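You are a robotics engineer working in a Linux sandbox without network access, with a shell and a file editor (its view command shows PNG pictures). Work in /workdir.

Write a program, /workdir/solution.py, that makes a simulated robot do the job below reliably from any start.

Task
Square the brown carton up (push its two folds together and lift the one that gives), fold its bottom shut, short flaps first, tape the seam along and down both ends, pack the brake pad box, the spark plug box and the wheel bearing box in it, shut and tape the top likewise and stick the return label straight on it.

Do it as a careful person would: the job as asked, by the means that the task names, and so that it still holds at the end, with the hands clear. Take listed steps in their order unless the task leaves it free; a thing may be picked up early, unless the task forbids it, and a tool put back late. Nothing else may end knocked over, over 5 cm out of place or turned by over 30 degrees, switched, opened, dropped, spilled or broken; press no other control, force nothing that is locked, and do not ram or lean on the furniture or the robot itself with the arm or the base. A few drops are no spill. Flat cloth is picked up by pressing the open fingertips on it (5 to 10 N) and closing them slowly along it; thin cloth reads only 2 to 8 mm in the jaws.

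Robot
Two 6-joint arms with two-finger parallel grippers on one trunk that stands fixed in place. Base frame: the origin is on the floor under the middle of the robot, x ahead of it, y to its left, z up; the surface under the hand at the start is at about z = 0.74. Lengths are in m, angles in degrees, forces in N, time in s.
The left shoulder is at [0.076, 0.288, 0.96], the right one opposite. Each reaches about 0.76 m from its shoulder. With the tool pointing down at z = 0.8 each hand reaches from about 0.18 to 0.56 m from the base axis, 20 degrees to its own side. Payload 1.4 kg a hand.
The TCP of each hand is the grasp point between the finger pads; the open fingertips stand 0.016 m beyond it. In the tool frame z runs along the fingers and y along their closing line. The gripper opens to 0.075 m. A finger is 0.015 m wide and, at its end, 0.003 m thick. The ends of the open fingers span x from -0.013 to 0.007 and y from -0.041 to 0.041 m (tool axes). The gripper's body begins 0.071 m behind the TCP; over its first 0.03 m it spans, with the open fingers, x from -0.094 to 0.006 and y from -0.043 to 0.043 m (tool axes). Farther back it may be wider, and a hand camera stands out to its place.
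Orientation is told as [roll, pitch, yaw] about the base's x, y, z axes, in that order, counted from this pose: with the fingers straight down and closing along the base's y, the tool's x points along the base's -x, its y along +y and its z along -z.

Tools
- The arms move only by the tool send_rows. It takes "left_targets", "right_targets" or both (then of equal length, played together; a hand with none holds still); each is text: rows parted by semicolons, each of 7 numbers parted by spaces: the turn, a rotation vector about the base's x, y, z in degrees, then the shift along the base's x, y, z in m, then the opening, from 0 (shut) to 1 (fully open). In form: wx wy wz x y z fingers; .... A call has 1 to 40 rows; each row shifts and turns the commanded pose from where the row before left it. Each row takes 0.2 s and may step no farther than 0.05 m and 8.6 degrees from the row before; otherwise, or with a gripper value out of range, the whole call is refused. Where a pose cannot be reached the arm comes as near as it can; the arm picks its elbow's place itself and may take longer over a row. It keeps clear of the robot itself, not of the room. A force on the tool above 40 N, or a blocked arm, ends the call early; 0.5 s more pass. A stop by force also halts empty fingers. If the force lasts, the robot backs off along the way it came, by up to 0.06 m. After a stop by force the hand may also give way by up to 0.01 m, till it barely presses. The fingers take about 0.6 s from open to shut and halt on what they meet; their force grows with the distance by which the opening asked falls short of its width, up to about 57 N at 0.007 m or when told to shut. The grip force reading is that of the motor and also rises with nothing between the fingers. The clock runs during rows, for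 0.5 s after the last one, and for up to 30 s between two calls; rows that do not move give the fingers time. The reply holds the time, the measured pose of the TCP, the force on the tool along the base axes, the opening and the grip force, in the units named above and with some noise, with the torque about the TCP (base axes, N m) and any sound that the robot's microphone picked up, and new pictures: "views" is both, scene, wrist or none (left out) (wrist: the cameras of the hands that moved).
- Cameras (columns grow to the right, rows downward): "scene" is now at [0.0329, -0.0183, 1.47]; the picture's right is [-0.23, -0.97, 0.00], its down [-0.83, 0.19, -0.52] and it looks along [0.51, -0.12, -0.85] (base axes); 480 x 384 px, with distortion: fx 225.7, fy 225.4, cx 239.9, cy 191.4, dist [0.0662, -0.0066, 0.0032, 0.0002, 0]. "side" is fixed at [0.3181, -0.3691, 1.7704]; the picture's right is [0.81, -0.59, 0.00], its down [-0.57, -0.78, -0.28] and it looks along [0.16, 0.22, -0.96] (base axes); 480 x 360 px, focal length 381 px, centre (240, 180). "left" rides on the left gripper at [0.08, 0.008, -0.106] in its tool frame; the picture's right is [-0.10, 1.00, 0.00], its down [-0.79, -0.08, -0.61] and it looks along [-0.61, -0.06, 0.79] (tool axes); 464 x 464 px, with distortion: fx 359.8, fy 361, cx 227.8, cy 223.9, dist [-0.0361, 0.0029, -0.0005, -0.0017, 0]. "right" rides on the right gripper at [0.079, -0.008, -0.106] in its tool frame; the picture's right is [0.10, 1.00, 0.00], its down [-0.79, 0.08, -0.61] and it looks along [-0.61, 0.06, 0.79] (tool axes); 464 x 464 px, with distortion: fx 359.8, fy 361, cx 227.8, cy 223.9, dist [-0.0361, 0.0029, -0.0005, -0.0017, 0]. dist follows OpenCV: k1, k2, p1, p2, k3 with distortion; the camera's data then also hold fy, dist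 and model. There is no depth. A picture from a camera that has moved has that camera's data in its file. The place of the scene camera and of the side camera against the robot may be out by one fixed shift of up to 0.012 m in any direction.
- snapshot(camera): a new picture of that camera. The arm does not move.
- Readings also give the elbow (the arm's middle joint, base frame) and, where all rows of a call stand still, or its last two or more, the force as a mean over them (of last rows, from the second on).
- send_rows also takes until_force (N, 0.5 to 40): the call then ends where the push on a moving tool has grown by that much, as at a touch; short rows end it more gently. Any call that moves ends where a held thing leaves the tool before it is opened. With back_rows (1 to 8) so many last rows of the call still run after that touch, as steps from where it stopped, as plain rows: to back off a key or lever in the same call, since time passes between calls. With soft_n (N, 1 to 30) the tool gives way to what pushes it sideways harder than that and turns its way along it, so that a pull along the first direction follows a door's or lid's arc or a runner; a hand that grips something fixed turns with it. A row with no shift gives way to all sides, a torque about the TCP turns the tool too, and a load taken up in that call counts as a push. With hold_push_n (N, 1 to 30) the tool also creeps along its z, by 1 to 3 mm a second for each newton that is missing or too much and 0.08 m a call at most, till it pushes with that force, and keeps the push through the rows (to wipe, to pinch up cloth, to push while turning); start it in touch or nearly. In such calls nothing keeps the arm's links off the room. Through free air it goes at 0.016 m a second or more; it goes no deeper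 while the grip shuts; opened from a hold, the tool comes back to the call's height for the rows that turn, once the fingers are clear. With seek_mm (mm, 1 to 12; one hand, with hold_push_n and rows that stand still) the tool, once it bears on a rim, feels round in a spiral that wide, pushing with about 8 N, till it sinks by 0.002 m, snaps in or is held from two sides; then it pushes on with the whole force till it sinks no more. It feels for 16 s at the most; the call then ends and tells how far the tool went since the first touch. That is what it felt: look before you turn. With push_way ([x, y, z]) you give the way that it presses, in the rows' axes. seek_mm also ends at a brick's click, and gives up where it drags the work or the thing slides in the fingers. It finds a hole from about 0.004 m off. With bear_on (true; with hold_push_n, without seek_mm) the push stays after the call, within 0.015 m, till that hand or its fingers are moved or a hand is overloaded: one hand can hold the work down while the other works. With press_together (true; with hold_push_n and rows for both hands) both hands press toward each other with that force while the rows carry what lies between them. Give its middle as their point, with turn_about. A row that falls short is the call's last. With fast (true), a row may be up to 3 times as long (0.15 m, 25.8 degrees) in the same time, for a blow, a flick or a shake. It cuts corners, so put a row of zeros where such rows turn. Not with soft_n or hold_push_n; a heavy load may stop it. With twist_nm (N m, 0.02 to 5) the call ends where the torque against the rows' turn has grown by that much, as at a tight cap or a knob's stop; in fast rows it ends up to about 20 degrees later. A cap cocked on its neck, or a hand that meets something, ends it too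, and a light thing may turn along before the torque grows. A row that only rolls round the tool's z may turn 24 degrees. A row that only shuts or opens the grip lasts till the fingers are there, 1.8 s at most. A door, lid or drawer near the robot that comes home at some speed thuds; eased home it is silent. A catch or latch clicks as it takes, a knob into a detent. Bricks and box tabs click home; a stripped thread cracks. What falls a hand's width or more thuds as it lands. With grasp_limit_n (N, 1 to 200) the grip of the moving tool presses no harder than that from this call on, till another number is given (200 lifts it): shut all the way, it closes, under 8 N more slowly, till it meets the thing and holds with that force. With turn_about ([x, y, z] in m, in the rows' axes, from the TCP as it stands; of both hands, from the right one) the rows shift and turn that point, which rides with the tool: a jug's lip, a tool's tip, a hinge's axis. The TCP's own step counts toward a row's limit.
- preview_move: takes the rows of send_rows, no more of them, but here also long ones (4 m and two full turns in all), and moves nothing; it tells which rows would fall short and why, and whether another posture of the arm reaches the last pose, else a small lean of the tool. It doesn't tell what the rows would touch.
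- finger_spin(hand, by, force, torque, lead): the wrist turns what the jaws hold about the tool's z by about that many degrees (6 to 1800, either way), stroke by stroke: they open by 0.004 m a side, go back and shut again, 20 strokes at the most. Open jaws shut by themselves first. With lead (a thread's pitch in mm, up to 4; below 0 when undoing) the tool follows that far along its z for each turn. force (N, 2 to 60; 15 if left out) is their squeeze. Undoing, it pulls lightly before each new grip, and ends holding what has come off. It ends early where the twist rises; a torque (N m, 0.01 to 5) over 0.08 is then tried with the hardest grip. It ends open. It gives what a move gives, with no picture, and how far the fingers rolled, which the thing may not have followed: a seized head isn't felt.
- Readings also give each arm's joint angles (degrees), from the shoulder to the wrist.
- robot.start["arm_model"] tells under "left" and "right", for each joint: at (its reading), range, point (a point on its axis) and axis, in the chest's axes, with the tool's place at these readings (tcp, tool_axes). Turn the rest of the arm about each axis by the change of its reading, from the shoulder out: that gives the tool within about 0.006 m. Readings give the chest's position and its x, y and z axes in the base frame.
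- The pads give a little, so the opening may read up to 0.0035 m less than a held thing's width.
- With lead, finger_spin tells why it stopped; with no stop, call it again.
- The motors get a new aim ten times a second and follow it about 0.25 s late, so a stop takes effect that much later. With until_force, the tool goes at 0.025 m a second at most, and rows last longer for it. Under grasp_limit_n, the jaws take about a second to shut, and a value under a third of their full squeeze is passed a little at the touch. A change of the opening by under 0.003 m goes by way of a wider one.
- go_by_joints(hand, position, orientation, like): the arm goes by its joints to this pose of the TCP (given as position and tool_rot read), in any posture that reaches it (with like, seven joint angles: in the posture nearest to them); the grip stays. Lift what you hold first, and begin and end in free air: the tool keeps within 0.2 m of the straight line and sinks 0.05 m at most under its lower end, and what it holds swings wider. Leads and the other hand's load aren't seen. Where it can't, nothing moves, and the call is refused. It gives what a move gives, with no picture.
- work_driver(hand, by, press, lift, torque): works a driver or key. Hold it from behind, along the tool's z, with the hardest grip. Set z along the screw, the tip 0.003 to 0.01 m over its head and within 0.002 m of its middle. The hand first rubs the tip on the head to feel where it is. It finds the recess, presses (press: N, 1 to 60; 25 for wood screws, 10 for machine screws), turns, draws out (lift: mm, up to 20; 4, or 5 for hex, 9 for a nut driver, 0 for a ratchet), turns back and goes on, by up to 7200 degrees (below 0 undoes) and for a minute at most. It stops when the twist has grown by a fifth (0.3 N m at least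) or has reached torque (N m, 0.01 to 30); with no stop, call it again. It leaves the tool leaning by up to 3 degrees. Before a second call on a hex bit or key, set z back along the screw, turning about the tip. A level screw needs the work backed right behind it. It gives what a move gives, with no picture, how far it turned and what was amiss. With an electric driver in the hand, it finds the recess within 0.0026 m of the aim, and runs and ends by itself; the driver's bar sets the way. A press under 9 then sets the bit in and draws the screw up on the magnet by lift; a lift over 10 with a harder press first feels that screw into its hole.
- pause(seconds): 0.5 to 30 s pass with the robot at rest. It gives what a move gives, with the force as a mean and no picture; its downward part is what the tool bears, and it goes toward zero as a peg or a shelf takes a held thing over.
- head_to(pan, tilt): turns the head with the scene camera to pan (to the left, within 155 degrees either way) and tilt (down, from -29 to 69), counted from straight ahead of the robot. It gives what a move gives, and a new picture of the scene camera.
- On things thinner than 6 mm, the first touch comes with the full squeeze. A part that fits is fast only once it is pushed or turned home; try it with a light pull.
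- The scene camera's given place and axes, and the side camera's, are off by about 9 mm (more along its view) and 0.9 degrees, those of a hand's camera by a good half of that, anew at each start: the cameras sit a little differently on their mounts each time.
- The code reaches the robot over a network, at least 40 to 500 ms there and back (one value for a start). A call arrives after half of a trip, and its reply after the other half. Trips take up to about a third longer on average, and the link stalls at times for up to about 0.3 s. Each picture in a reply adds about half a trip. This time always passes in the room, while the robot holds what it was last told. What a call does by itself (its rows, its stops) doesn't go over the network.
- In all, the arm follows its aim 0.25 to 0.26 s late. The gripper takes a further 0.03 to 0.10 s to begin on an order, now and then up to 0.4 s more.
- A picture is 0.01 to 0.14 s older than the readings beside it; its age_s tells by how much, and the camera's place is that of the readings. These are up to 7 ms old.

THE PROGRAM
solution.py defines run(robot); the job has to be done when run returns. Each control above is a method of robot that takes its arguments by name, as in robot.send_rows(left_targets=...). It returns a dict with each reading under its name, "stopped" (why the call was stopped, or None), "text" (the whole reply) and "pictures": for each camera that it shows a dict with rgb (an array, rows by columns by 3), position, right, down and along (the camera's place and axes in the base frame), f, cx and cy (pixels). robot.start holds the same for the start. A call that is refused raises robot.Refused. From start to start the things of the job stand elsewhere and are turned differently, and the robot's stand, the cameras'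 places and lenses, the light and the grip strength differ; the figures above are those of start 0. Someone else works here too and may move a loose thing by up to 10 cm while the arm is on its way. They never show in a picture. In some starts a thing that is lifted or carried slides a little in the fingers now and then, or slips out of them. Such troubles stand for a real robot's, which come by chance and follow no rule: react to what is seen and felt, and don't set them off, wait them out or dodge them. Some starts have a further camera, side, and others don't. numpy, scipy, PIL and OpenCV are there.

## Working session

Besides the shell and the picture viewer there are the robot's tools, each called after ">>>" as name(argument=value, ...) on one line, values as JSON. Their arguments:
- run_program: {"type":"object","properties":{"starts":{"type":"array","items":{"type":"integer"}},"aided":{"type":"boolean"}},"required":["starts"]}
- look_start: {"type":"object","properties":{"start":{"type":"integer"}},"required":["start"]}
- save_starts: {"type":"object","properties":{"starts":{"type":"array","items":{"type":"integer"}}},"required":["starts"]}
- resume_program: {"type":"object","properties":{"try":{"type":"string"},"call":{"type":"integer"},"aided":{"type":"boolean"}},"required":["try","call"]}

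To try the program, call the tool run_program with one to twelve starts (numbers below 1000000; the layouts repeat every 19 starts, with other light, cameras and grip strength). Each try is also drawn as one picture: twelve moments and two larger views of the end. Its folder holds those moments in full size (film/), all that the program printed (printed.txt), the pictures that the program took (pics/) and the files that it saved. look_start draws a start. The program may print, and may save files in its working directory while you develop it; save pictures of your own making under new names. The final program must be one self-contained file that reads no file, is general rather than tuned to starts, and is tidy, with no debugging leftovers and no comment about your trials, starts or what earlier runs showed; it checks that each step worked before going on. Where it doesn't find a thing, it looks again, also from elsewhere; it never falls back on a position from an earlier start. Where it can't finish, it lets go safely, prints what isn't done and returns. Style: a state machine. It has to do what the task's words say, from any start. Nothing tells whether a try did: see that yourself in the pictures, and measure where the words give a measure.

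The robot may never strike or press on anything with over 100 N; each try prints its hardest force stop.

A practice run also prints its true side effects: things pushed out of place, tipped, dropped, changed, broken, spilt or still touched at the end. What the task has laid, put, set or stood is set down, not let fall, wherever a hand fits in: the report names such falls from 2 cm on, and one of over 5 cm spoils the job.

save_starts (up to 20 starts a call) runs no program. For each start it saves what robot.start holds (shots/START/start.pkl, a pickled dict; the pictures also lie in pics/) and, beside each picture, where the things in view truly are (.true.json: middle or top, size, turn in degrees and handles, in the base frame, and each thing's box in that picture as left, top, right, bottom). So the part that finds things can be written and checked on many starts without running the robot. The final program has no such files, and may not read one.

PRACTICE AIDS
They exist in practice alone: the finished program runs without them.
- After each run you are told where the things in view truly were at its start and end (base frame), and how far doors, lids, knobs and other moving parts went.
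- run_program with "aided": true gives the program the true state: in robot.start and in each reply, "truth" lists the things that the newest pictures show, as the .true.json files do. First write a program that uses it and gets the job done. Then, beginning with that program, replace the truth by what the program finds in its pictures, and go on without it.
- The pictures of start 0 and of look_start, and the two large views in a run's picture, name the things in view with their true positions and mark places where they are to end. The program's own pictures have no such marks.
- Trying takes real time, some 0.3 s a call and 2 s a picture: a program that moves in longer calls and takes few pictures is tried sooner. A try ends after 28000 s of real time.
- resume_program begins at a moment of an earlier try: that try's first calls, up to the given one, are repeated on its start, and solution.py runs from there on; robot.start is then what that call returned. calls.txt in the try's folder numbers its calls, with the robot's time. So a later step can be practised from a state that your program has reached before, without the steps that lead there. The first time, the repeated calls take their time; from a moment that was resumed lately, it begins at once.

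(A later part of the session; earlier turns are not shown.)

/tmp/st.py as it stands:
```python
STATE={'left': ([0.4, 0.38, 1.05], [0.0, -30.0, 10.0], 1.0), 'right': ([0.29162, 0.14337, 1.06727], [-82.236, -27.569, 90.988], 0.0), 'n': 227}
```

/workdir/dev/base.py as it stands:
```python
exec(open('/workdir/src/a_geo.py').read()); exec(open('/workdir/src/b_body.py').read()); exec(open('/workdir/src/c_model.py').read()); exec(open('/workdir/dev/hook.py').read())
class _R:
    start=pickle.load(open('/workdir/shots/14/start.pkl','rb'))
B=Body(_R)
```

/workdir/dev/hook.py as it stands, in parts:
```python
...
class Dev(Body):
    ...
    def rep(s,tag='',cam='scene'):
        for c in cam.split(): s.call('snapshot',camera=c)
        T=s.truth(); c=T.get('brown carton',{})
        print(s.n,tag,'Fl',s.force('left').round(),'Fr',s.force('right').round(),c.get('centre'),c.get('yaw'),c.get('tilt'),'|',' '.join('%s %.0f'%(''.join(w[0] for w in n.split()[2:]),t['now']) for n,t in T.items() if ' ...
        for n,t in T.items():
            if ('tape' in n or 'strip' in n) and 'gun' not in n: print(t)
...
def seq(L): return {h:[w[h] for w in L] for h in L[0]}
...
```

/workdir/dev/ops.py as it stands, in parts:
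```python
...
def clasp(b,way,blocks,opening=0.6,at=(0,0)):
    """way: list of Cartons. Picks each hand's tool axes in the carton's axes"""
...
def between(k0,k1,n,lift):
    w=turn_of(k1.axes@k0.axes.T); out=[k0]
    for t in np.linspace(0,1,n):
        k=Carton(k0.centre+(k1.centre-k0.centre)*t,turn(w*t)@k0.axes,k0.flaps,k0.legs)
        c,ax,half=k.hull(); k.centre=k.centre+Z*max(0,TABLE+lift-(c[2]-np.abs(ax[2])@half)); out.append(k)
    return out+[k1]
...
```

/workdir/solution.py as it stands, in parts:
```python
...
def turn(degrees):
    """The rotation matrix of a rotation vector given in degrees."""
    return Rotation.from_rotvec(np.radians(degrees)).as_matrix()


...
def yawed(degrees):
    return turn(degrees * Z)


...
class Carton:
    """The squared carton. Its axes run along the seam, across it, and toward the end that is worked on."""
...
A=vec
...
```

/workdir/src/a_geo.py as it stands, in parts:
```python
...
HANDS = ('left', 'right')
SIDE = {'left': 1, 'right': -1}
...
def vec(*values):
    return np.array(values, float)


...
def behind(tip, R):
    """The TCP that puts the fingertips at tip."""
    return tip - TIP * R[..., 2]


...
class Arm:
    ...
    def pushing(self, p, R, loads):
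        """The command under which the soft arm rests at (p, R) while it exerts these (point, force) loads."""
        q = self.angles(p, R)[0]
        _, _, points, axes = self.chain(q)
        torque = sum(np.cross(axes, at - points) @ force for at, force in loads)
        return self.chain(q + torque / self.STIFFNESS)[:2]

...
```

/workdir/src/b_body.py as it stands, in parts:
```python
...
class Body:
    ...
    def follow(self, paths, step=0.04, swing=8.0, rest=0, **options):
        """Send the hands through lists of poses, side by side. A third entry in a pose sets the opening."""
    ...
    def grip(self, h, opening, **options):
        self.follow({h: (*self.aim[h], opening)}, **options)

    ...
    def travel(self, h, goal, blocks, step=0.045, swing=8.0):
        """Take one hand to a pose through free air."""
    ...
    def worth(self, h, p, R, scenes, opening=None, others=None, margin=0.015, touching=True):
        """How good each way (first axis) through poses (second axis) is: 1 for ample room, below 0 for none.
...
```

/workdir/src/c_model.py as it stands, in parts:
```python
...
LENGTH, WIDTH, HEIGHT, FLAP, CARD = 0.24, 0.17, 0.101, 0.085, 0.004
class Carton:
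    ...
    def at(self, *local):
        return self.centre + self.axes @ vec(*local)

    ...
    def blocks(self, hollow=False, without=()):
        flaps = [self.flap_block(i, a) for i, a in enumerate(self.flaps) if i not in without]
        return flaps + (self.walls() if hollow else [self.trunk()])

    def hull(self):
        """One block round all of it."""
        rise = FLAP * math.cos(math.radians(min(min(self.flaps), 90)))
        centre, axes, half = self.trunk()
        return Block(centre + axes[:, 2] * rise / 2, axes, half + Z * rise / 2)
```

>>> resume_program(try="038_start14", call=227, aided=true)

```text
start 14: the program ran to its end; ended at 315 s after 4 calls; force stops 0; side effects: rt gun is still touched; picture: runs/040_start14/film.png
truly, at the start (base frame, m): brown carton middle [0.46, -0.06, 0.742], turned -90.0 degrees; brake pad box middle [0.321, 0.267, 0.757], turned -93.0 degrees; brown carton inside top [0.415, -0.06, 0.828], turned -90.0 degrees; spark plug box middle [0.365, 0.119, 0.753], turned -65.0 degrees; wheel bearing box middle [0.545, 0.323, 0.752], turned 61.0 degrees; return label middle [0.585, 0.19, 0.815], turned -90.0 degrees; brown carton front bottom flap middle [0.366, -0.06, 0.742], turned to 0.0 degrees (shut 90.0, open 0.0); brown carton left bottom flap middle [0.37, -0.025, 0.749], turned to 0.0 degrees (shut 90.0, open 0.0); brown carton back bottom flap middle [0.366, -0.23, 0.752], turned to 0.0 degrees (shut 90.0, open 0.0); brown carton left wall middle [0.46, -0.025, 0.749], turned to 2.0 degrees (shut 90.0, open 0.0); brown carton back wall middle [0.46, -0.23, 0.752], turned to 178.0 degrees (shut 90.0, open 0.0); brown carton left top flap middle [0.55, -0.025, 0.749], turned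 to 0.0 degrees (shut 90.0, open 0.0); brown carton front top flap middle [0.554, -0.06, 0.742], turned to 0.0 degrees (shut 90.0, open 0.0); label feeder middle [0.611, 0.19, 0.777], turned -90.0 degrees; brown carton back top flap middle [0.554, -0.23, 0.752], turned to 0.0 degrees (shut 90.0, open 0.0)
truly, at the end (base frame, m): brown carton middle [0.329, -0.154, 0.876], turned -65.0 degrees; brake pad box middle [0.313, 0.295, 0.757], turned -92.0 degrees; brown carton inside top [0.407, -0.117, 0.921], turned -65.0 degrees; spark plug box middle [0.365, 0.164, 0.753], turned -75.0 degrees; wheel bearing box middle [0.545, 0.323, 0.752], turned 61.0 degrees; return label middle [0.585, 0.19, 0.815], turned -90.0 degrees; red tape gun middle [0.311, 0.105, 1.034], turned -66.0 degrees; brown carton left wall middle [0.356, -0.009, 0.876], turned to 87.7 degrees (shut 90.0, open 0.0); brown carton left bottom flap middle [0.373, -0.049, 0.92], turned to 94.3 degrees (shut 90.0, open 0.0); brown carton back bottom flap middle [0.449, -0.104, 0.927], turned to 90.4 degrees (shut 90.0, open 0.0); brown carton back wall middle [0.488, -0.085, 0.876], turned to 92.3 degrees (shut 90.0, open 0.0); label feeder middle [0.611, 0.19, 0.777], turned -90.0 degrees; brown carton left top flap middle [0.356, -0.009, 0.787], turned to -0.5 degrees (shut 90.0, open 0.0); brown carton front bottom flap middle [0.368, -0.135, 0.927], turned to 90.2 degrees (shut 90.0, open 0.0); brown carton right bottom flap middle [0.444, -0.19, 0.918], turned to 97.3 degrees (shut 90.0, open 0.0); brown carton right wall middle [0.461, -0.23, 0.876], turned to 87.7 degrees (shut 90.0, open 0.0)
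truly, parts that move: brown carton front bottom flap turns from 90 (shut) to 0 (open) degrees: 0 at the start, 0 to 90.3 on the way, 90.2 at the end; brown carton left bottom flap turns from 90 (shut) to 0 (open) degrees: 0 at the start, 0 to 94.4 on the way, 94.3 at the end; brown carton back bottom flap turns from 90 (shut) to 0 (open) degrees: 0 at the start, 0 to 90.4 on the way, 90.4 at the end; brown carton left wall turns from 90 (shut) to 0 (open) degrees: 2 at the start, 2 to 87.7 on the way, 87.7 at the end; brown carton back wall turns from 90 (shut) to 0 (open) degrees: 178 at the start, 92.3 to 178 on the way, 92.3 at the end; brown carton left top flap turns from 90 (shut) to 0 (open) degrees: 0 at the start, -0.5 to 0 on the way, -0.5 at the end; brown carton front top flap turns from 90 (shut) to 0 (open) degrees: 0 at the start, -0.7 to 0 on the way, -0.2 at the end; brown carton back top flap turns from 90 (shut) to 0 (open) degrees: 0 at the start, 0 to 0 on the way, 0 at the end
229 F [ 2.  0. -3.] read [ 0.142 -0.013 -0.006] al 61 |  
hold -0.023 (-75, 65, 0)
TROUBLE 231 a move was cut short: out of reach ['row 9 (row 9: the arm would meet the other arm; short by 0.031 m and 7.0 degrees)']
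```

```bash
cd /workdir; grep -A22 "def exp" runs/019*/solution.py | cut -c1-260; cat > /tmp/s2.py <<'E'
exec(open('dev/base.py').read()); exec(open('dev/ops.py').read())
def ev(name,k0,k1,lift,n=5):
    print(name); clasp(B,between(k0,k1,n,lift),[],0.6)
q=lambda a:turn(a*X)
for x in(0.36,0.43):
    ev('F',Carton(A(x,-0.13,0.876),yawed(88),(94,94,0,0)),Carton(A(x,-0.22,0.876),yawed(123),(94,94,0,0)),0.005)
    ev('M',Carton(A(x,-0.13,0.7925),yawed(88),(94,94,0,0),False),Carton(A(x,-0.22,0.7925),yawed(123),(94,94,0,0),False),0.005)
    for sg in(1,-1):
        ev('J %d'%sg,Carton(A(x,-0.22,0.876),yawed(123),(90,)*4),Carton(A(x,-0.13,0.827),yawed(90)@q(90*sg),(90,)*4),0.015)
    ev('D',Carton(A(x,-0.13,0.827),yawed(90)@q(-90),(0,)*4),Carton(A(x,-0.13,0.876),yawed(90),(0,)*4),0.015)
E
python3 /tmp/s2.py | paste - - -
```

```text
F	left 1.0 (25, 60, 1) 14	right 1.0 (55, 30, 1) 1
M	left 1.0 (35, 90, 1) 5	right 1.0 (55, 75, 1) 1
J 1	left 1.0 (35, 45, 1) 3	right 0.72 (55, 30, 1) 1
J -1	left 1.0 (35, 135, 1) 4	right -8.63 (55, 105, 1) 0
D	left 0.84 (35, 135, 1) 2	right 0.58 (45, 105, 1) 0
F	left 1.0 (25, 45, 1) 14	right 1.0 (55, 30, 1) 1
M	left 1.0 (35, 60, 1) 6	right 1.0 (55, 30, 1) 1
J 1	left 1.0 (35, 30, 1) 3	right 0.35 (55, 15, 1) 0
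J -1	left 1.0 (25, 135, 1) 9	right -9.8 (45, 90, -1) 0
D	left 0.88 (25, 120, 1) 3	right 0.38 (45, 105, 1) 0
```

```bash
cd /workdir && cat > dev/ops4.py <<'E'
def clasp2(b,way,blocks,at=(0,0)):
    out={}
    for h in HANDS:
        s=SIDE[h]; G=[];tag=[]
        for gam in (45,55,62,68):
            for psi in range(0,360,10):
                lean=vec(0,math.cos(math.radians(psi)),math.sin(math.radians(psi)))
                z=-s*X*math.cos(math.radians(gam))-lean*math.sin(math.radians(gam))
                for cam in (1,-1):
                    x=cam*np.cross(X,lean); G.append(np.column_stack([x,np.cross(z,x),z])); tag.append((gam,psi,cam))
        G=np.array(G); R=np.array([[k.axes@g for k in way] for g in G])
        tips=np.array([k.at(s*(LENGTH/2+0.008),*at) for k in way])
        w=b.worth(h,behind(tips,R),R,[blocks+k.blocks() for k in way],0); j=np.argmax(w); print(h,w[j].round(2),tag[j],(w>0.7).sum())
        out[h]=G[j]
    return out
def held2(b,G,k,F,gap=0,at=(0,0),W=0):
    o={}
    for h in HANDS:
        s=SIDE[h]; t=k.at(s*(LENGTH/2+0.005+gap),*at); R=k.axes@G[h]
        o[h]=b.arms[h].pushing(behind(t,R),R,[(t,-s*F*k.axes[:,0]+W*Z)])
    return o
def carry2(b,k0,k1,blocks,n=5,F=8,lift=0.02,at=(0,0)):
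    way=between(k0,k1,n,lift); G=clasp2(b,way,blocks,at=at)
    for h in HANDS: b.grip(h,0); b.travel(h,held2(b,G,k0,0,0.025,at)[h],blocks+[k0.hull()])
    b.follow(held2(b,G,k0,F,at=at),step=0.012,swing=3,rest=1); b.rep('clasped')
    b.follow(seq([held2(b,G,k,F,at=at,W=0.5) for k in way[1:n//2+2]]),step=0.02,swing=5); b.rep('half')
    way[-1]=Carton(k1.centre-0.006*Z,k1.axes)
    b.follow(seq([held2(b,G,k,F,at=at) for k in way[n//2+2:]]),step=0.02,swing=5); b.rep('down')
    b.follow(held2(b,G,way[-1],0,0.025,at),step=0.012,swing=3); b.rep('let go')
E
sed -i 's/clasp(B,between(k0,k1,n,lift),\[\],0.6)/clasp2(B,between(k0,k1,n,lift),[])/; 1s/$/; exec(open("dev\/ops4.py").read())/' /tmp/s2.py; python3 /tmp/s2.py | paste - - -
```

```text
F	left 1.0 (45, 80, -1) 18	right 1.0 (55, 30, -1) 7
M	left 1.0 (45, 110, -1) 10	right 1.0 (55, 40, -1) 12
J 1	left -1.67 (45, 0, -1) 0	right 0.87 (55, 20, -1) 1
J -1	left 1.0 (45, 120, -1) 6	right -8.26 (68, 110, -1) 0
D	left 1.0 (45, 120, -1) 3	right 0.36 (55, 110, -1) 0
F	left 1.0 (45, 20, -1) 27	right 1.0 (55, 30, -1) 4
M	left 1.0 (45, 40, -1) 23	right 1.0 (55, 40, -1) 6
J 1	left 1.0 (45, 20, -1) 5	right -0.11 (68, 10, -1) 0
J -1	left 1.0 (45, 110, -1) 10	right -9.39 (68, 90, -1) 0
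D	left 1.0 (45, 110, -1) 2	right -0.26 (45, 100, -1) 0
```

```bash
cd /workdir && cat > /tmp/s2.py <<'E'
exec(open('dev/base.py').read()); exec(open('dev/ops.py').read()); exec(open('dev/ops4.py').read().replace("; print(h,w[j].round(2),tag[j],(w>0.7).sum())","").replace("out[h]=G[j]","out[h]=(round(w[j],1),tag[j])"))
q=lambda a:turn(a*X)
for x in(0.36,0.43):
  for y in(-0.1,-0.2):
    for hd in(80,92,105):
        o=[]
        for a in(90,75,60):
            r1=clasp2(B,between(Carton(A(x,y,0.876),yawed(hd),(90,)*4),Carton(A(x,y,0.85),yawed(hd)@q(a),(90,)*4),4,0.015),[])
            r2=clasp2(B,between(Carton(A(x,y,0.827),yawed(hd)@q(90),(90,)*4),Carton(A(x,y,0.81),yawed(hd)@q(90+a),(90,)*4),4,0.015),[])
            o.append('%d: %4.1f %4.1f, %4.1f %4.1f'%(a,r1['left'][0],r1['right'][0],r2['left'][0],r2['right'][0]))
        print(x,y,hd,' | '.join(o))
E
time python3 /tmp/s2.py
```

```text
0.36 -0.1 80 90:  1.0  0.8,  1.0  0.8 | 75:  1.0  1.0,  1.0  1.0 | 60:  1.0  1.0,  1.0  1.0
0.36 -0.1 92 90:  1.0  1.0,  1.0  1.0 | 75:  1.0  1.0,  1.0  1.0 | 60:  1.0  1.0,  1.0  1.0
0.36 -0.1 105 90:  0.9  1.0,  0.4  0.6 | 75:  1.0  1.0,  0.9  1.0 | 60:  1.0  1.0,  1.0  1.0
0.36 -0.2 80 90:  1.0  0.8,  1.0  0.8 | 75:  1.0  1.0,  1.0  1.0 | 60:  1.0  1.0,  1.0  1.0
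0.36 -0.2 92 90:  1.0  0.6,  1.0  0.8 | 75:  1.0  1.0,  1.0  1.0 | 60:  1.0  1.0,  1.0  1.0
0.36 -0.2 105 90:  1.0  0.5,  0.4  0.0 | 75:  1.0  0.6,  0.9  0.7 | 60:  1.0  0.7,  1.0  1.0
0.43 -0.1 80 90:  1.0  1.0,  0.0  1.0 | 75:  1.0  1.0,  1.0  1.0 | 60:  1.0  1.0,  1.0  1.0
0.43 -0.1 92 90:  1.0  1.0,  1.0  0.4 | 75:  1.0  1.0,  1.0  1.0 | 60:  1.0  1.0,  1.0  1.0
0.43 -0.1 105 90:  1.0 -5.2,  1.0 -4.9 | 75:  1.0  1.0,  1.0  0.6 | 60:  1.0  1.0,  1.0  1.0
0.43 -0.2 80 90:  0.6  1.0, -4.9  0.9 | 75:  1.0  1.0,  1.0  1.0 | 60:  1.0  1.0,  1.0  1.0
0.43 -0.2 92 90:  1.0  0.3,  1.0  0.0 | 75:  1.0  1.0,  1.0  1.0 | 60:  1.0  1.0,  1.0  1.0
0.43 -0.2 105 90:  1.0 -5.4,  1.0 -5.3 | 75:  1.0  0.6,  1.0  0.0 | 60:  1.0  0.6,  1.0  1.0
real	0m4.838s
user	0m4.857s
sys	0m0.060s
```

```bash
cd /workdir && for t in 009 012 019; do echo "== $t"; awk '/^def (exp|run)\(/{f=1} f' runs/${t}_*/solution.py | tail -32 | grep -v "^def run" | cut -c1-250; done; cat runs/009*/printed.txt | cut -c1-170 | tail -22;  cat runs/012*/printed.txt | cut -c1-170 | tail -12
```

```text
== 009
    b=Bot(robot); b.show=lambda h:None
    def T(tag):
        t=b.truth(); c=t.get('brown carton',{}); w=t.get('brown carton left wall',t.get('brown carton right wall',{}))
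        print(tag,'Fl',b.F('left').round(),'Fr',b.F('right').round(),'roll',b.r['left_tool_rot'][0],b.r['right_tool_rot'][0],'z',b.r['left_position'][2],b.r['right_position'][2],c.get('centre'),c.get('tilt'),w.get('now'),b.r['stopped'] or '')
    b.move(left=(A(0.44,0.1,0.9),rpy2R([0,-10,0]),0),right=(A(0.44,-0.39,0.9),rpy2R([0,-10,0]),0))
    for rl,rr,side in[(-14,14,'r'),(-14,14,'l')]:
        Rl=rpy2R([rl,-10,0]); Rr=rpy2R([rr,-10,0])
        b.snap('side'); t=b.truth(); c=t['brown carton left wall']['centre']; yl=c[1]+0.085; yr=yl-0.41
        if t['brown carton left wall']['now']>5: break
        pl=tip(A(c[0]-0.005,yl+0.02,0.738),Rl); pr=tip(A(c[0]-0.005,yr-0.02,0.738),Rr)
        b.move(left=[(pl+0.06*Z,Rl),loaded(b,'left',pl,Rl,(0,0,-4))],right=[(pr+0.06*Z,Rr),loaded(b,'right',pr,Rr,(0,0,-3))],step=0.015)
        pl=pl-0.02*Y; pr=pr+0.02*Y
        print('variant',rl,rr,side,b.n)
        for F,dz in[(8,-0.01),(20,-0.01),(20,0.015),(20,0.025),(20,0.035),(20,0.05),(20,0.07)]:
            b.move(left=loaded(b,'left',pl+dz*Z*(side=='l'),Rl,(0,-F,-5*(side!='l'))),right=loaded(b,'right',pr+dz*Z*(side=='r'),Rr,(0,F,-5*(side!='r'))),step=0.005,turn=3,hold=2,views='wrist' if dz>0 else 'none')
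            if dz>0:T('  %d %.3f'%(F,dz))
        b.snap('side'); t=b.truth()
        if t['brown carton left wall']['now']>5: break
        b.move(left=[(pl,Rl),(pl+0.02*Y,Rl),(pl+0.02*Y+0.08*Z,Rl)],right=[(pr,Rr),(pr-0.02*Y,Rr),(pr-0.02*Y+0.08*Z,Rr)],step=0.015)
    print(b.state())
== 012
    b=Bot(robot,STATE); b.show=lambda h:None
    def T(tag):
        t=b.truth(); c=t.get('brown carton',{}); w=t.get('brown carton left wall',t.get('brown carton right wall',{}))
        print(b.n,tag,'Fl',b.F('left').round(),'Fr',b.F('right').round(),'p',b.r['right_position'],c.get('centre'),c.get('yaw'),c.get('tilt'),w.get('now'),b.r['stopped'] or '')
    def go(th,tau,rl,rr=None,rad=0.16):
        t=math.radians(th); Rl=rpy2R([rl,-10,0]); Rr=rpy2R([rr or 14+min(th-25,60)*0.3,-10,0])
        pl=tip(A(0.455,0.057,0.738),Rl); pr=tip(A(0.455,-0.19-rad*math.cos(t),0.738+rad*math.sin(t)),Rr)
        d=A(0,0.24+0.17*math.cos(t),-0.17*math.sin(t)); L=np.linalg.norm(d); F=d/L*tau*L/(0.24*0.17*math.sin(t))
        return dict(left=loaded(b,'left',pl,Rl,(0,-F[1]*0.8,-5)),right=loaded(b,'right',pr,Rr,F))
    for th,tau,rl in[(100,.4,-55),(110,.4,-60),(120,.4,-62)]:
        b.move(**go(th,tau,rl,25,0.15),step=0.012,turn=3,hold=2,views='scene'); T('%d'%th)
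    p,R=b.cmd['left']; b.move(left=(p+A(-0.03,0.12,0.06),R),views='scene'); T('left away')
    for th in (130,140,150,140,130,120,110,100,90,80,70):
        b.move(right=go(th,0.2 if th>=130 else 0.0,-60,25,0.15)['right'],step=0.012,turn=3,hold=2,views='scene'); T('%d'%th)
    b.pause(10); b.snap('side'); T('free')
== 019
    b=Bot(robot,STATE); b.show=lambda h:None
    p,R=b.cmd['left']; b.move(left=(p+0.12*Z,None))
    c=A(0.443,-0.041,0.828); yaw=-4
    b.move(**seq([sides(b,c+0.13*Z,yaw,30,0,0.025),sides(b,c,yaw,30,0,0.025)]))
    b.move(**sides(b,c,yaw,30,9),step=0.01,turn=3,hold=2,views='scene'); rep(b,'squeeze')
    c2=A(0.46,-0.13,0.828)
    b.move(**seq([sides(b,c+0.02*Z,yaw,30,9),sides(b,c2+0.02*Z,0,30,9)]),step=0.015,views='scene'); rep(b,'moved')
    b.move(**seq([sides(b,c2-0.008*Z,0,30,9),sides(b,c2,0,30,0,0.02),sides(b,c2,0,72,0,0.02,up=0.025)]),step=0.015,views='scene'); rep(b,'regrip')
    b.move(**sides(b,c2,0,72,9,up=0.025),step=0.01,turn=3,hold=2,views='scene'); rep(b,'squeeze')
    c3=A(0.42,-0.13,0.876)
    for th in (0,30,60,90):
        b.move(**sides(b,c2+(c3-c2)*th/90+Z*{0:0.02,30:0.075,60:0.065,90:0.03}[th],0,72-th,9,up=0.025),step=0.015,turn=5,views='scene'); rep(b,th)
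    b.move(**sides(b,c3-0.008*Z,0,-18,9,up=0.025),step=0.01,views='scene'); rep(b,'down')
    b.move(**sides(b,c3-0.008*Z,0,-18,0,0.02,up=0.025),step=0.01,views='scene'); rep(b,'open')
    b.move(**sides(b,c3+0.05*Z,0,20,0,0.08,up=0.025),views='scene'); rep(b,'away')
variant -14 14 r 3
  20 0.015 Fl [-2. 16.  3.] Fr [  2. -21.  -2.] roll -16.8 13.4 z 0.7538 0.7586 [0.459, -0.072, 0.742] 0 2.0 
  20 0.025 Fl [-1. 17.  4.] Fr [  0. -20.  -1.] roll -16.8 13.3 z 0.7538 0.7664 [0.46, -0.072, 0.742] 0 4.6 
  20 0.035 Fl [-2. 17.  3.] Fr [ -0. -20.  -1.] roll -16.7 13.3 z 0.7538 0.7786 [0.46, -0.072, 0.742] 0 8.8 
  20 0.050 Fl [-3. 16.  3.] Fr [ -1. -19.   1.] roll -16.7 13.3 z 0.7538 0.7951 [0.46, -0.072, 0.742] 0 14.5 
  20 0.070 Fl [-2. 16.  3.] Fr [  0. -18.   3.] roll -16.7 14.0 z 0.7538 0.8199 [0.46, -0.072, 0.742] 0 23.5 
{'left': ([0.444, -0.0304, 0.7815], [-31.591, -12.706, -3.57], 0.0), 'right': ([0.43055, -0.26352, 0.83787], [32.293, -4.375, 0.457], 0.0), 'n': 11}
24 130 Fl [ 0.  0. -1.] Fr [ 0. -2.  2.] p [0.4529, -0.1028, 0.876] [0.448, -0.019, 0.742] -90.0 0 111.4 
25 140 Fl [ 1.  1. -1.] Fr [-1. -3.  3.] p [0.4493, -0.0877, 0.8617] [0.444, -0.026, 0.744] -92.0 1 124.4 
26 150 Fl [ 1.  0. -1.] Fr [-2. -6.  9.] p [0.4466, -0.0781, 0.8494] [0.442, -0.033, 0.747] -93.0 2 135.0 
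27 140 Fl [ 0.  0. -1.] Fr [-2. -2.  4.] p [0.4475, -0.0801, 0.8509] [0.442, -0.033, 0.747] -93.0 2 135.0 
28 130 Fl [-1. -0. -1.] Fr [ 1.  0. -1.] p [0.4499, -0.0958, 0.8561] [0.444, -0.035, 0.742] -94.0 1 127.2 
29 120 Fl [ 1. -0. -1.] Fr [ 1.  0. -1.] p [0.45, -0.1216, 0.8683] [0.443, -0.035, 0.742] -94.0 0 112.8 
30 110 Fl [-0.  0. -1.] Fr [ 1. -0. -2.] p [0.4487, -0.1459, 0.8782] [0.443, -0.035, 0.742] -94.0 0 100.0 
31 100 Fl [-0. -0. -1.] Fr [ 1.  0. -1.] p [0.4481, -0.1706, 0.8848] [0.443, -0.035, 0.742] -94.0 0 88.3 
32 90 Fl [-0.  1. -1.] Fr [ 0.  0. -1.] p [0.4491, -0.1958, 0.8881] [0.443, -0.035, 0.742] -94.0 0 85.8 
33 80 Fl [ 1.  1. -1.] Fr [ 1.  1. -0.] p [0.451, -0.2222, 0.8882] [0.443, -0.035, 0.742] -94.0 0 85.8 
34 70 Fl [ 0.  0. -2.] Fr [-0.  1. -0.] p [0.4512, -0.2467, 0.8876] [0.443, -0.035, 0.742] -94.0 0 85.8 
36 free Fl [ 0.  0. -1.] Fr [-1.  1. -1.] p [0.452, -0.2478, 0.8882] [0.443, -0.035, 0.742] -94.0 0 85.8 
```

```bash
cd /workdir && for t in 028 029 031; do echo "== $t"; awk '/^def exp\(/{f=1} f' runs/${t}_*/solution.py | cut -c1-300; done; cat runs/029*/printed.txt | cut -c1-150 | head -12;  cat runs/031*/printed.txt | cut -c1-150 | tail -18
```

```text
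== 028
def exp(b):
    K=true_carton(b,(71,71,0,0),guess=Carton(A(0.4305,-0.1235,0.876),yawed(87),(71,71,0,0)))
    fold3(b,K,(0,1),[lambda a,i=i:across(K,i,np.interp(a,[0,60,110,160],[45,45,35,15])) for i in(0,1)],160,THINGS,5,r=0.055,start=70)
    K=true_carton(b,K.flaps,guess=K)
    K1=Carton(A(0.39,-0.11,0.876),yawed(110),K.flaps)
    b.travel('left',(A(0.33,0.15,1.02),tool(0,-30,-30)),THINGS+K.blocks(hollow=True))
    slide(b,'right',K,K1,THINGS)
    K=true_carton(b,K.flaps,guess=K1)
    P=plan_fold(b,K,(2,3),np.linspace(0,90,5),THINGS)
    fold3(b,K,(2,3),[P[h][0] for h in HANDS],88,THINGS,7,0)
== 029
def exp(b):
    K=true_carton(b,(86,85,0,0),guess=Carton(A(0.4305,-0.1235,0.876),yawed(87),(86,85,0,0)))
    fold3(b,K,(0,1),[lambda a,i=i:turn(-K.axes[:,0]*np.interp(a,[120,170],[0,10]))@across(K,i,np.interp(a,[0,60,110,160,175],[45,45,35,14,4])) for i in(0,1)],175,THINGS,6,r=0.05,start=85,st=(-0.008,-0.008))
    K=true_carton(b,K.flaps,guess=K)
    K1=Carton(A(0.39,-0.11,0.876),yawed(110),K.flaps)
    b.travel('left',(A(0.33,0.15,1.02),tool(0,-30,-30)),THINGS+K.blocks(hollow=True))
    slide(b,'right',K,K1,THINGS)
    K=true_carton(b,K.flaps,guess=K1)
    P=plan_fold(b,K,(2,3),np.linspace(0,90,5),THINGS)
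    fold3(b,K,(2,3),[P[h][0] for h in HANDS],88,THINGS,7,0)
== 031
def exp(b):
    K=true_carton(b,(94,98,0,0),guess=Carton(A(0.3965,-0.114,0.876),yawed(107),(94,98,0,0)))
    L=lambda *a:leanings([a[1]],[a[0]],[a[2]])[0]
    b.travel('right',(A(0.27,-0.25,1.0),tool(0,-30,30)),THINGS+K.blocks(hollow=True))
    fold5(b,K,dict(left=L(-75,60,0),right=L(30,45,0)),THINGS)
carton [ 0.4305 -0.1235  0.876 ] 87.0
90 ready Fl [ 2. -1.  1.] Fr [-1.  1.  2.] [0.344, -0.117, 0.876] -93.0 90 | lbf 95 rbf 88 lw 89 rw 89
92 107.5 Fl [-4.  1.  0.] Fr [0. 2. 3.] [0.344, -0.117, 0.876] -93.0 90 | lbf 121 rbf 118 lw 89 rw 89
94 130.0 Fl [-4. -0.  0.] Fr [1. 3. 2.] [0.344, -0.117, 0.876] -93.0 90 | lbf 137 rbf 142 rw 89 lw 89
96 152.5 Fl [-1. -3.  2.] Fr [1. 3. 2.] [0.344, -0.117, 0.876] -93.0 90 | rbf 165 lbf 152 rw 88 lw 88
98 175.0 Fl [-3. -2.  0.] Fr [2. 5. 1.] [0.346, -0.122, 0.876] -92.0 90 | rbf 172 lbf 171 rw 88 lw 88
100 free Fl [-1.  0. -1.] Fr [-1.  0. -1.] [0.346, -0.121, 0.876] -92.0 90 | lbf 94 rbf 98 lw 88 rw 88
carton [ 0.4325 -0.1265  0.876 ] 88.0
107 pinched Fl [1. 0. 0.] Fr [-0.  0.  3.] [0.345, -0.12, 0.876] -94.0 90 | rbf 98 lbf 94 rw 88 lw 88
109 slid Fl [ 1.  0. -0.] Fr [2. 2. 6.] [0.313, -0.136, 0.876] -74.0 90 | rbf 98 lbf 94 rw 88 lw 88
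112 free Fl [ 1. -0. -0.] Fr [-1. -1. -0.] [0.313, -0.136, 0.876] -73.0 90 | rbf 98 lbf 94 lw 88 rw 88
carton [ 0.3965 -0.114   0.876 ] 107.0
carton [ 0.3965 -0.114   0.876 ] 107.0
120 ready Fl [ 4. -1. -1.] Fr [-1.  0. -0.] [0.308, -0.138, 0.876] -72.0 90 | lbf 94 rbf 98 lw 88 rw 88
122 8: 6 7.2 Fl [5. 2. 0.] Fr [-4. -2. -0.] [0.316, -0.156, 0.876] -66.0 90 | fbf 7 bbf 7 lbf 94 rbf 98 lw 88 rw 88
124 24: 20 7.7 Fl [ 5.  3. -1.] Fr [-7. -3.  4.] [0.321, -0.157, 0.876] -65.0 90 | fbf 19 bbf 10 lbf 94 rbf 98 lw 88 rw 88
126 38: 36 8.0 Fl [7. 0. 1.] Fr [-5. -3.  4.] [0.322, -0.157, 0.876] -65.0 90 | fbf 38 bbf 10 lbf 94 rbf 98 lw 88 rw 88
128 54: 54 8.0 Fl [ 5.  0. -1.] Fr [-5. -2.  7.] [0.322, -0.157, 0.876] -65.0 90 | fbf 55 bbf 8 lbf 94 rbf 98 lw 88 rw 88
130 72: 74 7.7 Fl [ 1. -0. -0.] Fr [-2. -0.  6.] [0.322, -0.157, 0.876] -65.0 90 | fbf 79 bbf 5 lbf 94 rbf 98 lw 88 rw 88
132 92: 88 8.2 Fl [ 2. -0.  0.] Fr [-4. -2. 14.] [0.329, -0.154, 0.876] -65.0 90 | fbf 90 bbf 4 lbf 94 rbf 98 lw 88 rw 88 ftf -6 btf 6
134 held Fl [ 4. -1.  0.] Fr [-3. -1. 18.] [0.331, -0.153, 0.876] -65.0 90 | fbf 90 lbf 94 rbf 98 lw 88 rw 88 ftf -7 btf 8
136 16: 12 7.5 Fl [8. 2. 4.] Fr [-6. -2. 19.] [0.331, -0.153, 0.876] -65.0 90 | fbf 90 bbf 18 lbf 94 rbf 97 lw 88 rw 88 ftf -7 btf 8
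138 30: 38 6.5 Fl [ 7. -1.  4.] Fr [-6. -2. 18.] [0.331, -0.153, 0.876] -65.0 90 | fbf 90 bbf 46 lbf 94 rbf 97 lw 88 rw 88 ftf -7 btf 8
140 56: 78 3.9 Fl [ 3. -1.  2.] Fr [-3. -1. 18.] [0.331, -0.152, 0.876] -65.0 90 | fbf 90 bbf 76 lbf 94 rbf 97 lw 88 rw 88 ftf -7 btf 8
142 92: 98 3.2 Fl [ 0. -1.  3.] Fr [-2.  0. 20.] [0.332, -0.152, 0.876] -65.0 90 | fbf 90 bbf 90 lbf 94 rbf 97 lw 88 rw 88 ftf -8 btf 9
144 free Fl [-2.  1. -1.] Fr [-0. -1. -2.] [0.329, -0.154, 0.876] -65.0 90 | fbf 53 bbf 48 lbf 94 rbf 97 lw 88 rw 88
```

```bash
cd /workdir && for t in 010 011; do awk '/^def (exp|run)\(/{f=1} f' runs/${t}_*/solution.py | tail -7 | cut -c1-230;  cat runs/$t*/printed.txt | cut -c1-140 | head -9; done; head -5 runs/012*/printed.txt | cut -c1-140; grep -h "^STATE" runs/012*/solution.py | cut -c1-200; grep -A6 "def sides" runs/019*/solution.py | cut -c1-220; cat dev/st.py; python3 -c "
import json;T=json.load(open('shots/14/pics/'+[f for f in __import__('os').listdir('shots/14/pics') if 'side.true' in f][0]))
T=T if isinstance(T,list) else T.get('things',T)
for t in T:
    if any(k in t['name'] for k in('box','label','gun')): print({k:v for k,v in t.items() if k!='box'})"
```

```text
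        pl=tip(A(0.455,0.055,0.738),Rl); pr=tip(A(0.455,-0.19-0.165*math.cos(t),0.738+0.16*math.sin(t)),Rr)
        d=A(0,0.24+0.17*math.cos(t),-0.17*math.sin(t)); L=np.linalg.norm(d); F=d/L*tau*L/(0.24*0.17*math.sin(t))
        return dict(left=loaded(b,'left',pl,Rl,(0,-F[1]*0.8,-5)),right=loaded(b,'right',pr,Rr,F))
    for th,tau,rl in[(30,.6,-14),(37,.6,-14),(45,.6,-18),(55,.5,-25),(65,.5,-30),(75,.5,-35),(85,.5,-40),(95,.5,-45),(80,0,-45),(65,0,-45),(50,0,-45),(35,0,-45)]:
        b.move(**go(th,tau,rl),step=0.008,turn=3,hold=2,views='both' if th in(55,95,35) else 'wrist'); T('%d'%th)
    b.pause(10); b.snap('side'); T('later')
    print(b.state())
12 30 Fl [-3.  9.  4.] Fr [  2. -13.   3.] p [0.4525, -0.3477, 0.826] [0.46, -0.072, 0.742] -89.0 0 25.7 
13 37 Fl [-3.  6.  4.] Fr [  0. -11.   2.] p [0.4521, -0.3428, 0.836] [0.46, -0.072, 0.742] -89.0 0 29.4 
14 45 Fl [0. 4. 4.] Fr [ 0. -9.  4.] p [0.452, -0.3323, 0.8541] [0.46, -0.072, 0.742] -89.0 0 36.6 
15 55 Fl [2. 3. 6.] Fr [-1. -8.  4.] p [0.4525, -0.3148, 0.8748] [0.46, -0.072, 0.742] -89.0 0 46.1 
16 65 Fl [0. 1. 4.] Fr [ 2. -2.  1.] p [0.4517, -0.264, 0.8914] [0.46, -0.072, 0.743] -89.0 0 67.0 
17 75 Fl [-0.  1.  2.] Fr [ 2. -2.  1.] p [0.4498, -0.2415, 0.8952] [0.46, -0.072, 0.743] -89.0 1 74.8 
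18 85 Fl [-1. -0.  2.] Fr [ 2. -3. -0.] p [0.45, -0.2168, 0.8987] [0.459, -0.07, 0.754] -90.0 5 77.4 
19 95 Fl [-0. -0.  2.] Fr [ 4. -3.  0.] p [0.449, -0.1873, 0.8972] [0.458, -0.069, 0.753] -90.0 4 92.1 
20 80 Fl [-0. -1.  2.] Fr [ 0.  0. -0.] p [0.4496, -0.2272, 0.8965] [0.459, -0.068, 0.754] -90.0 5 72.4 
    b.pause(3)
    p,R=b.cmd['right']; b.move(right=(p+A(0,-0.17,0.0),R),step=0.02); b.snap('side'); T('free'); b.pause(5); b.snap('side'); T('free')
    b.move(**{'right':go(30,0,-45,30,0.14)['right']})
    for th,tau,rl in[(60,.3,-45),(90,.3,-50),(105,.4,-55),(120,.4,-60),(130,.4,-60)]:
        b.move(**go(th,tau,rl,30,0.14),step=0.012,turn=3,hold=2,views='scene'); T('%d'%th)
    b.pause(3)
    p,R=b.cmd['right']; b.move(right=(p+A(0,-0.25,0.03),R),step=0.02); b.snap('side'); T('free'); b.pause(10); b.snap('side'); T('free')
22 free Fl [ 0. -1.  2.] Fr [-2.  2. -2.] p [0.4496, -0.3459, 0.9107] [0.459, -0.07, 0.742] -90.0 0 33.2 
24 free Fl [-0. -0.  2.] Fr [-2.  2. -0.] p [0.4475, -0.3463, 0.9111] [0.459, -0.07, 0.742] -90.0 0 33.2 
26 60 Fl [ 1. -0.  3.] Fr [ 1.  0. -0.] p [0.4494, -0.2624, 0.8616] [0.459, -0.067, 0.742] -89.0 0 23.0 
27 90 Fl [-1. -1.  3.] Fr [ 2. -1.  0.] p [0.4476, -0.1941, 0.8833] [0.459, -0.067, 0.742] -89.0 0 23.0 
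28 105 Fl [ 1. -1.  3.] Fr [ 2. -0.  1.] p [0.4478, -0.1569, 0.8802] [0.459, -0.067, 0.742] -89.0 0 23.0 
29 120 Fl [-0. -2.  4.] Fr [ 0. -1.  0.] p [0.4509, -0.1243, 0.8773] [0.459, -0.067, 0.742] -89.0 0 23.0 
30 130 Fl [-1. -2.  3.] Fr [ 1. -0. -0.] p [0.4518, -0.1045, 0.8657] [0.459, -0.067, 0.742] -89.0 0 23.0 
33 free Fl [-1. -1.  2.] Fr [-2.  1. -1.] p [0.4503, -0.355, 0.8888] [0.459, -0.067, 0.742] -89.0 0 23.0 
35 free Fl [-2. -2.  3.] Fr [-2.  1.  0.] p [0.4483, -0.3551, 0.889] [0.459, -0.067, 0.742] -89.0 0 23.0 
20 100 Fl [1. 0. 2.] Fr [ 2. -1. -1.] p [0.447, -0.1712, 0.89] [0.457, -0.065, 0.75] -91.0 3 99.0 
21 110 Fl [ 0. -1.  4.] Fr [ 1. -1.  1.] p [0.4481, -0.147, 0.8897] [0.456, -0.065, 0.744] -91.0 1 110.9 
22 120 Fl [ 0. -0.  3.] Fr [-0. -1.  1.] p [0.4529, -0.1227, 0.8892] [0.458, -0.064, 0.749] -91.0 1 119.7 
23 left away Fl [-0.  0. -1.] Fr [ 1. -1.  2.] p [0.4528, -0.1206, 0.8892] [0.459, -0.04, 0.742] -86.0 0 110.9 
24 130 Fl [ 0.  0. -1.] Fr [ 0. -2.  2.] p [0.4529, -0.1028, 0.876] [0.448, -0.019, 0.742] -90.0 0 111.4 
STATE={'left': ([0.44195, 0.06833, 0.73282], [-42.76, -8.251, -0.626], 0.0), 'right': ([0.44887, -0.17613, 0.90736], [33.043, -9.039, 0.611], 0.0), 'n': 19}
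def sides(b,c,yaw,pit,F,gap=0,rho=14,off=0.02,up=0,W=0):
    Q=rv([0,0,yaw]); o={}
    for h,s in(('left',1),('right',-1)):
        R=Q@rpy2R([-s*rho,-pit,0]); P=Q@rpy2R([0,-pit,0])
        at=c+Q@Y*s*(0.12+gap)-up*P[:,0]
        p=tip(at+off*P[:,2]+Q@Y*s*0.003,R)
        o[h]=loaded(b,h,p,R,-s*F*Q@Y+W*Z,at=at)
import sys,pickle,glob
L=pickle.load(open(glob.glob(f'/workdir/runs/{sys.argv[1]}_*/log.pkl')[0],'rb'))
e=[e for e in L if len(sys.argv)<3 or e['n']<=int(sys.argv[2])][-1]; print('STATE=%r'%e['state'])
{'name': 'brake pad box', 'centre': [0.321, 0.267, 0.757], 'size': [0.105, 0.054, 0.034], 'yaw': -93.0, 'tilt': 0, 'foot_top_z': [0.74, 0.774]}
{'name': 'spark plug box', 'centre': [0.365, 0.119, 0.753], 'size': [0.09, 0.048, 0.026], 'yaw': -65.0, 'tilt': 0, 'foot_top_z': [0.74, 0.766]}
{'name': 'wheel bearing box', 'centre': [0.545, 0.323, 0.752], 'size': [0.054, 0.054, 0.024], 'yaw': 61.0, 'tilt': 0, 'foot_top_z': [0.74, 0.764]}
{'name': 'return label', 'centre': [0.585, 0.19, 0.815], 'size': [0.076, 0.114, 0.0], 'yaw': -90.0, 'tilt': 0, 'foot_top_z': [0.814, 0.816]}
{'name': 'label feeder', 'centre': [0.611, 0.19, 0.777], 'size': [0.12, 0.118, 0.075], 'yaw': -90.0, 'tilt': 0, 'foot_top_z': [0.74, 0.815]}
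```

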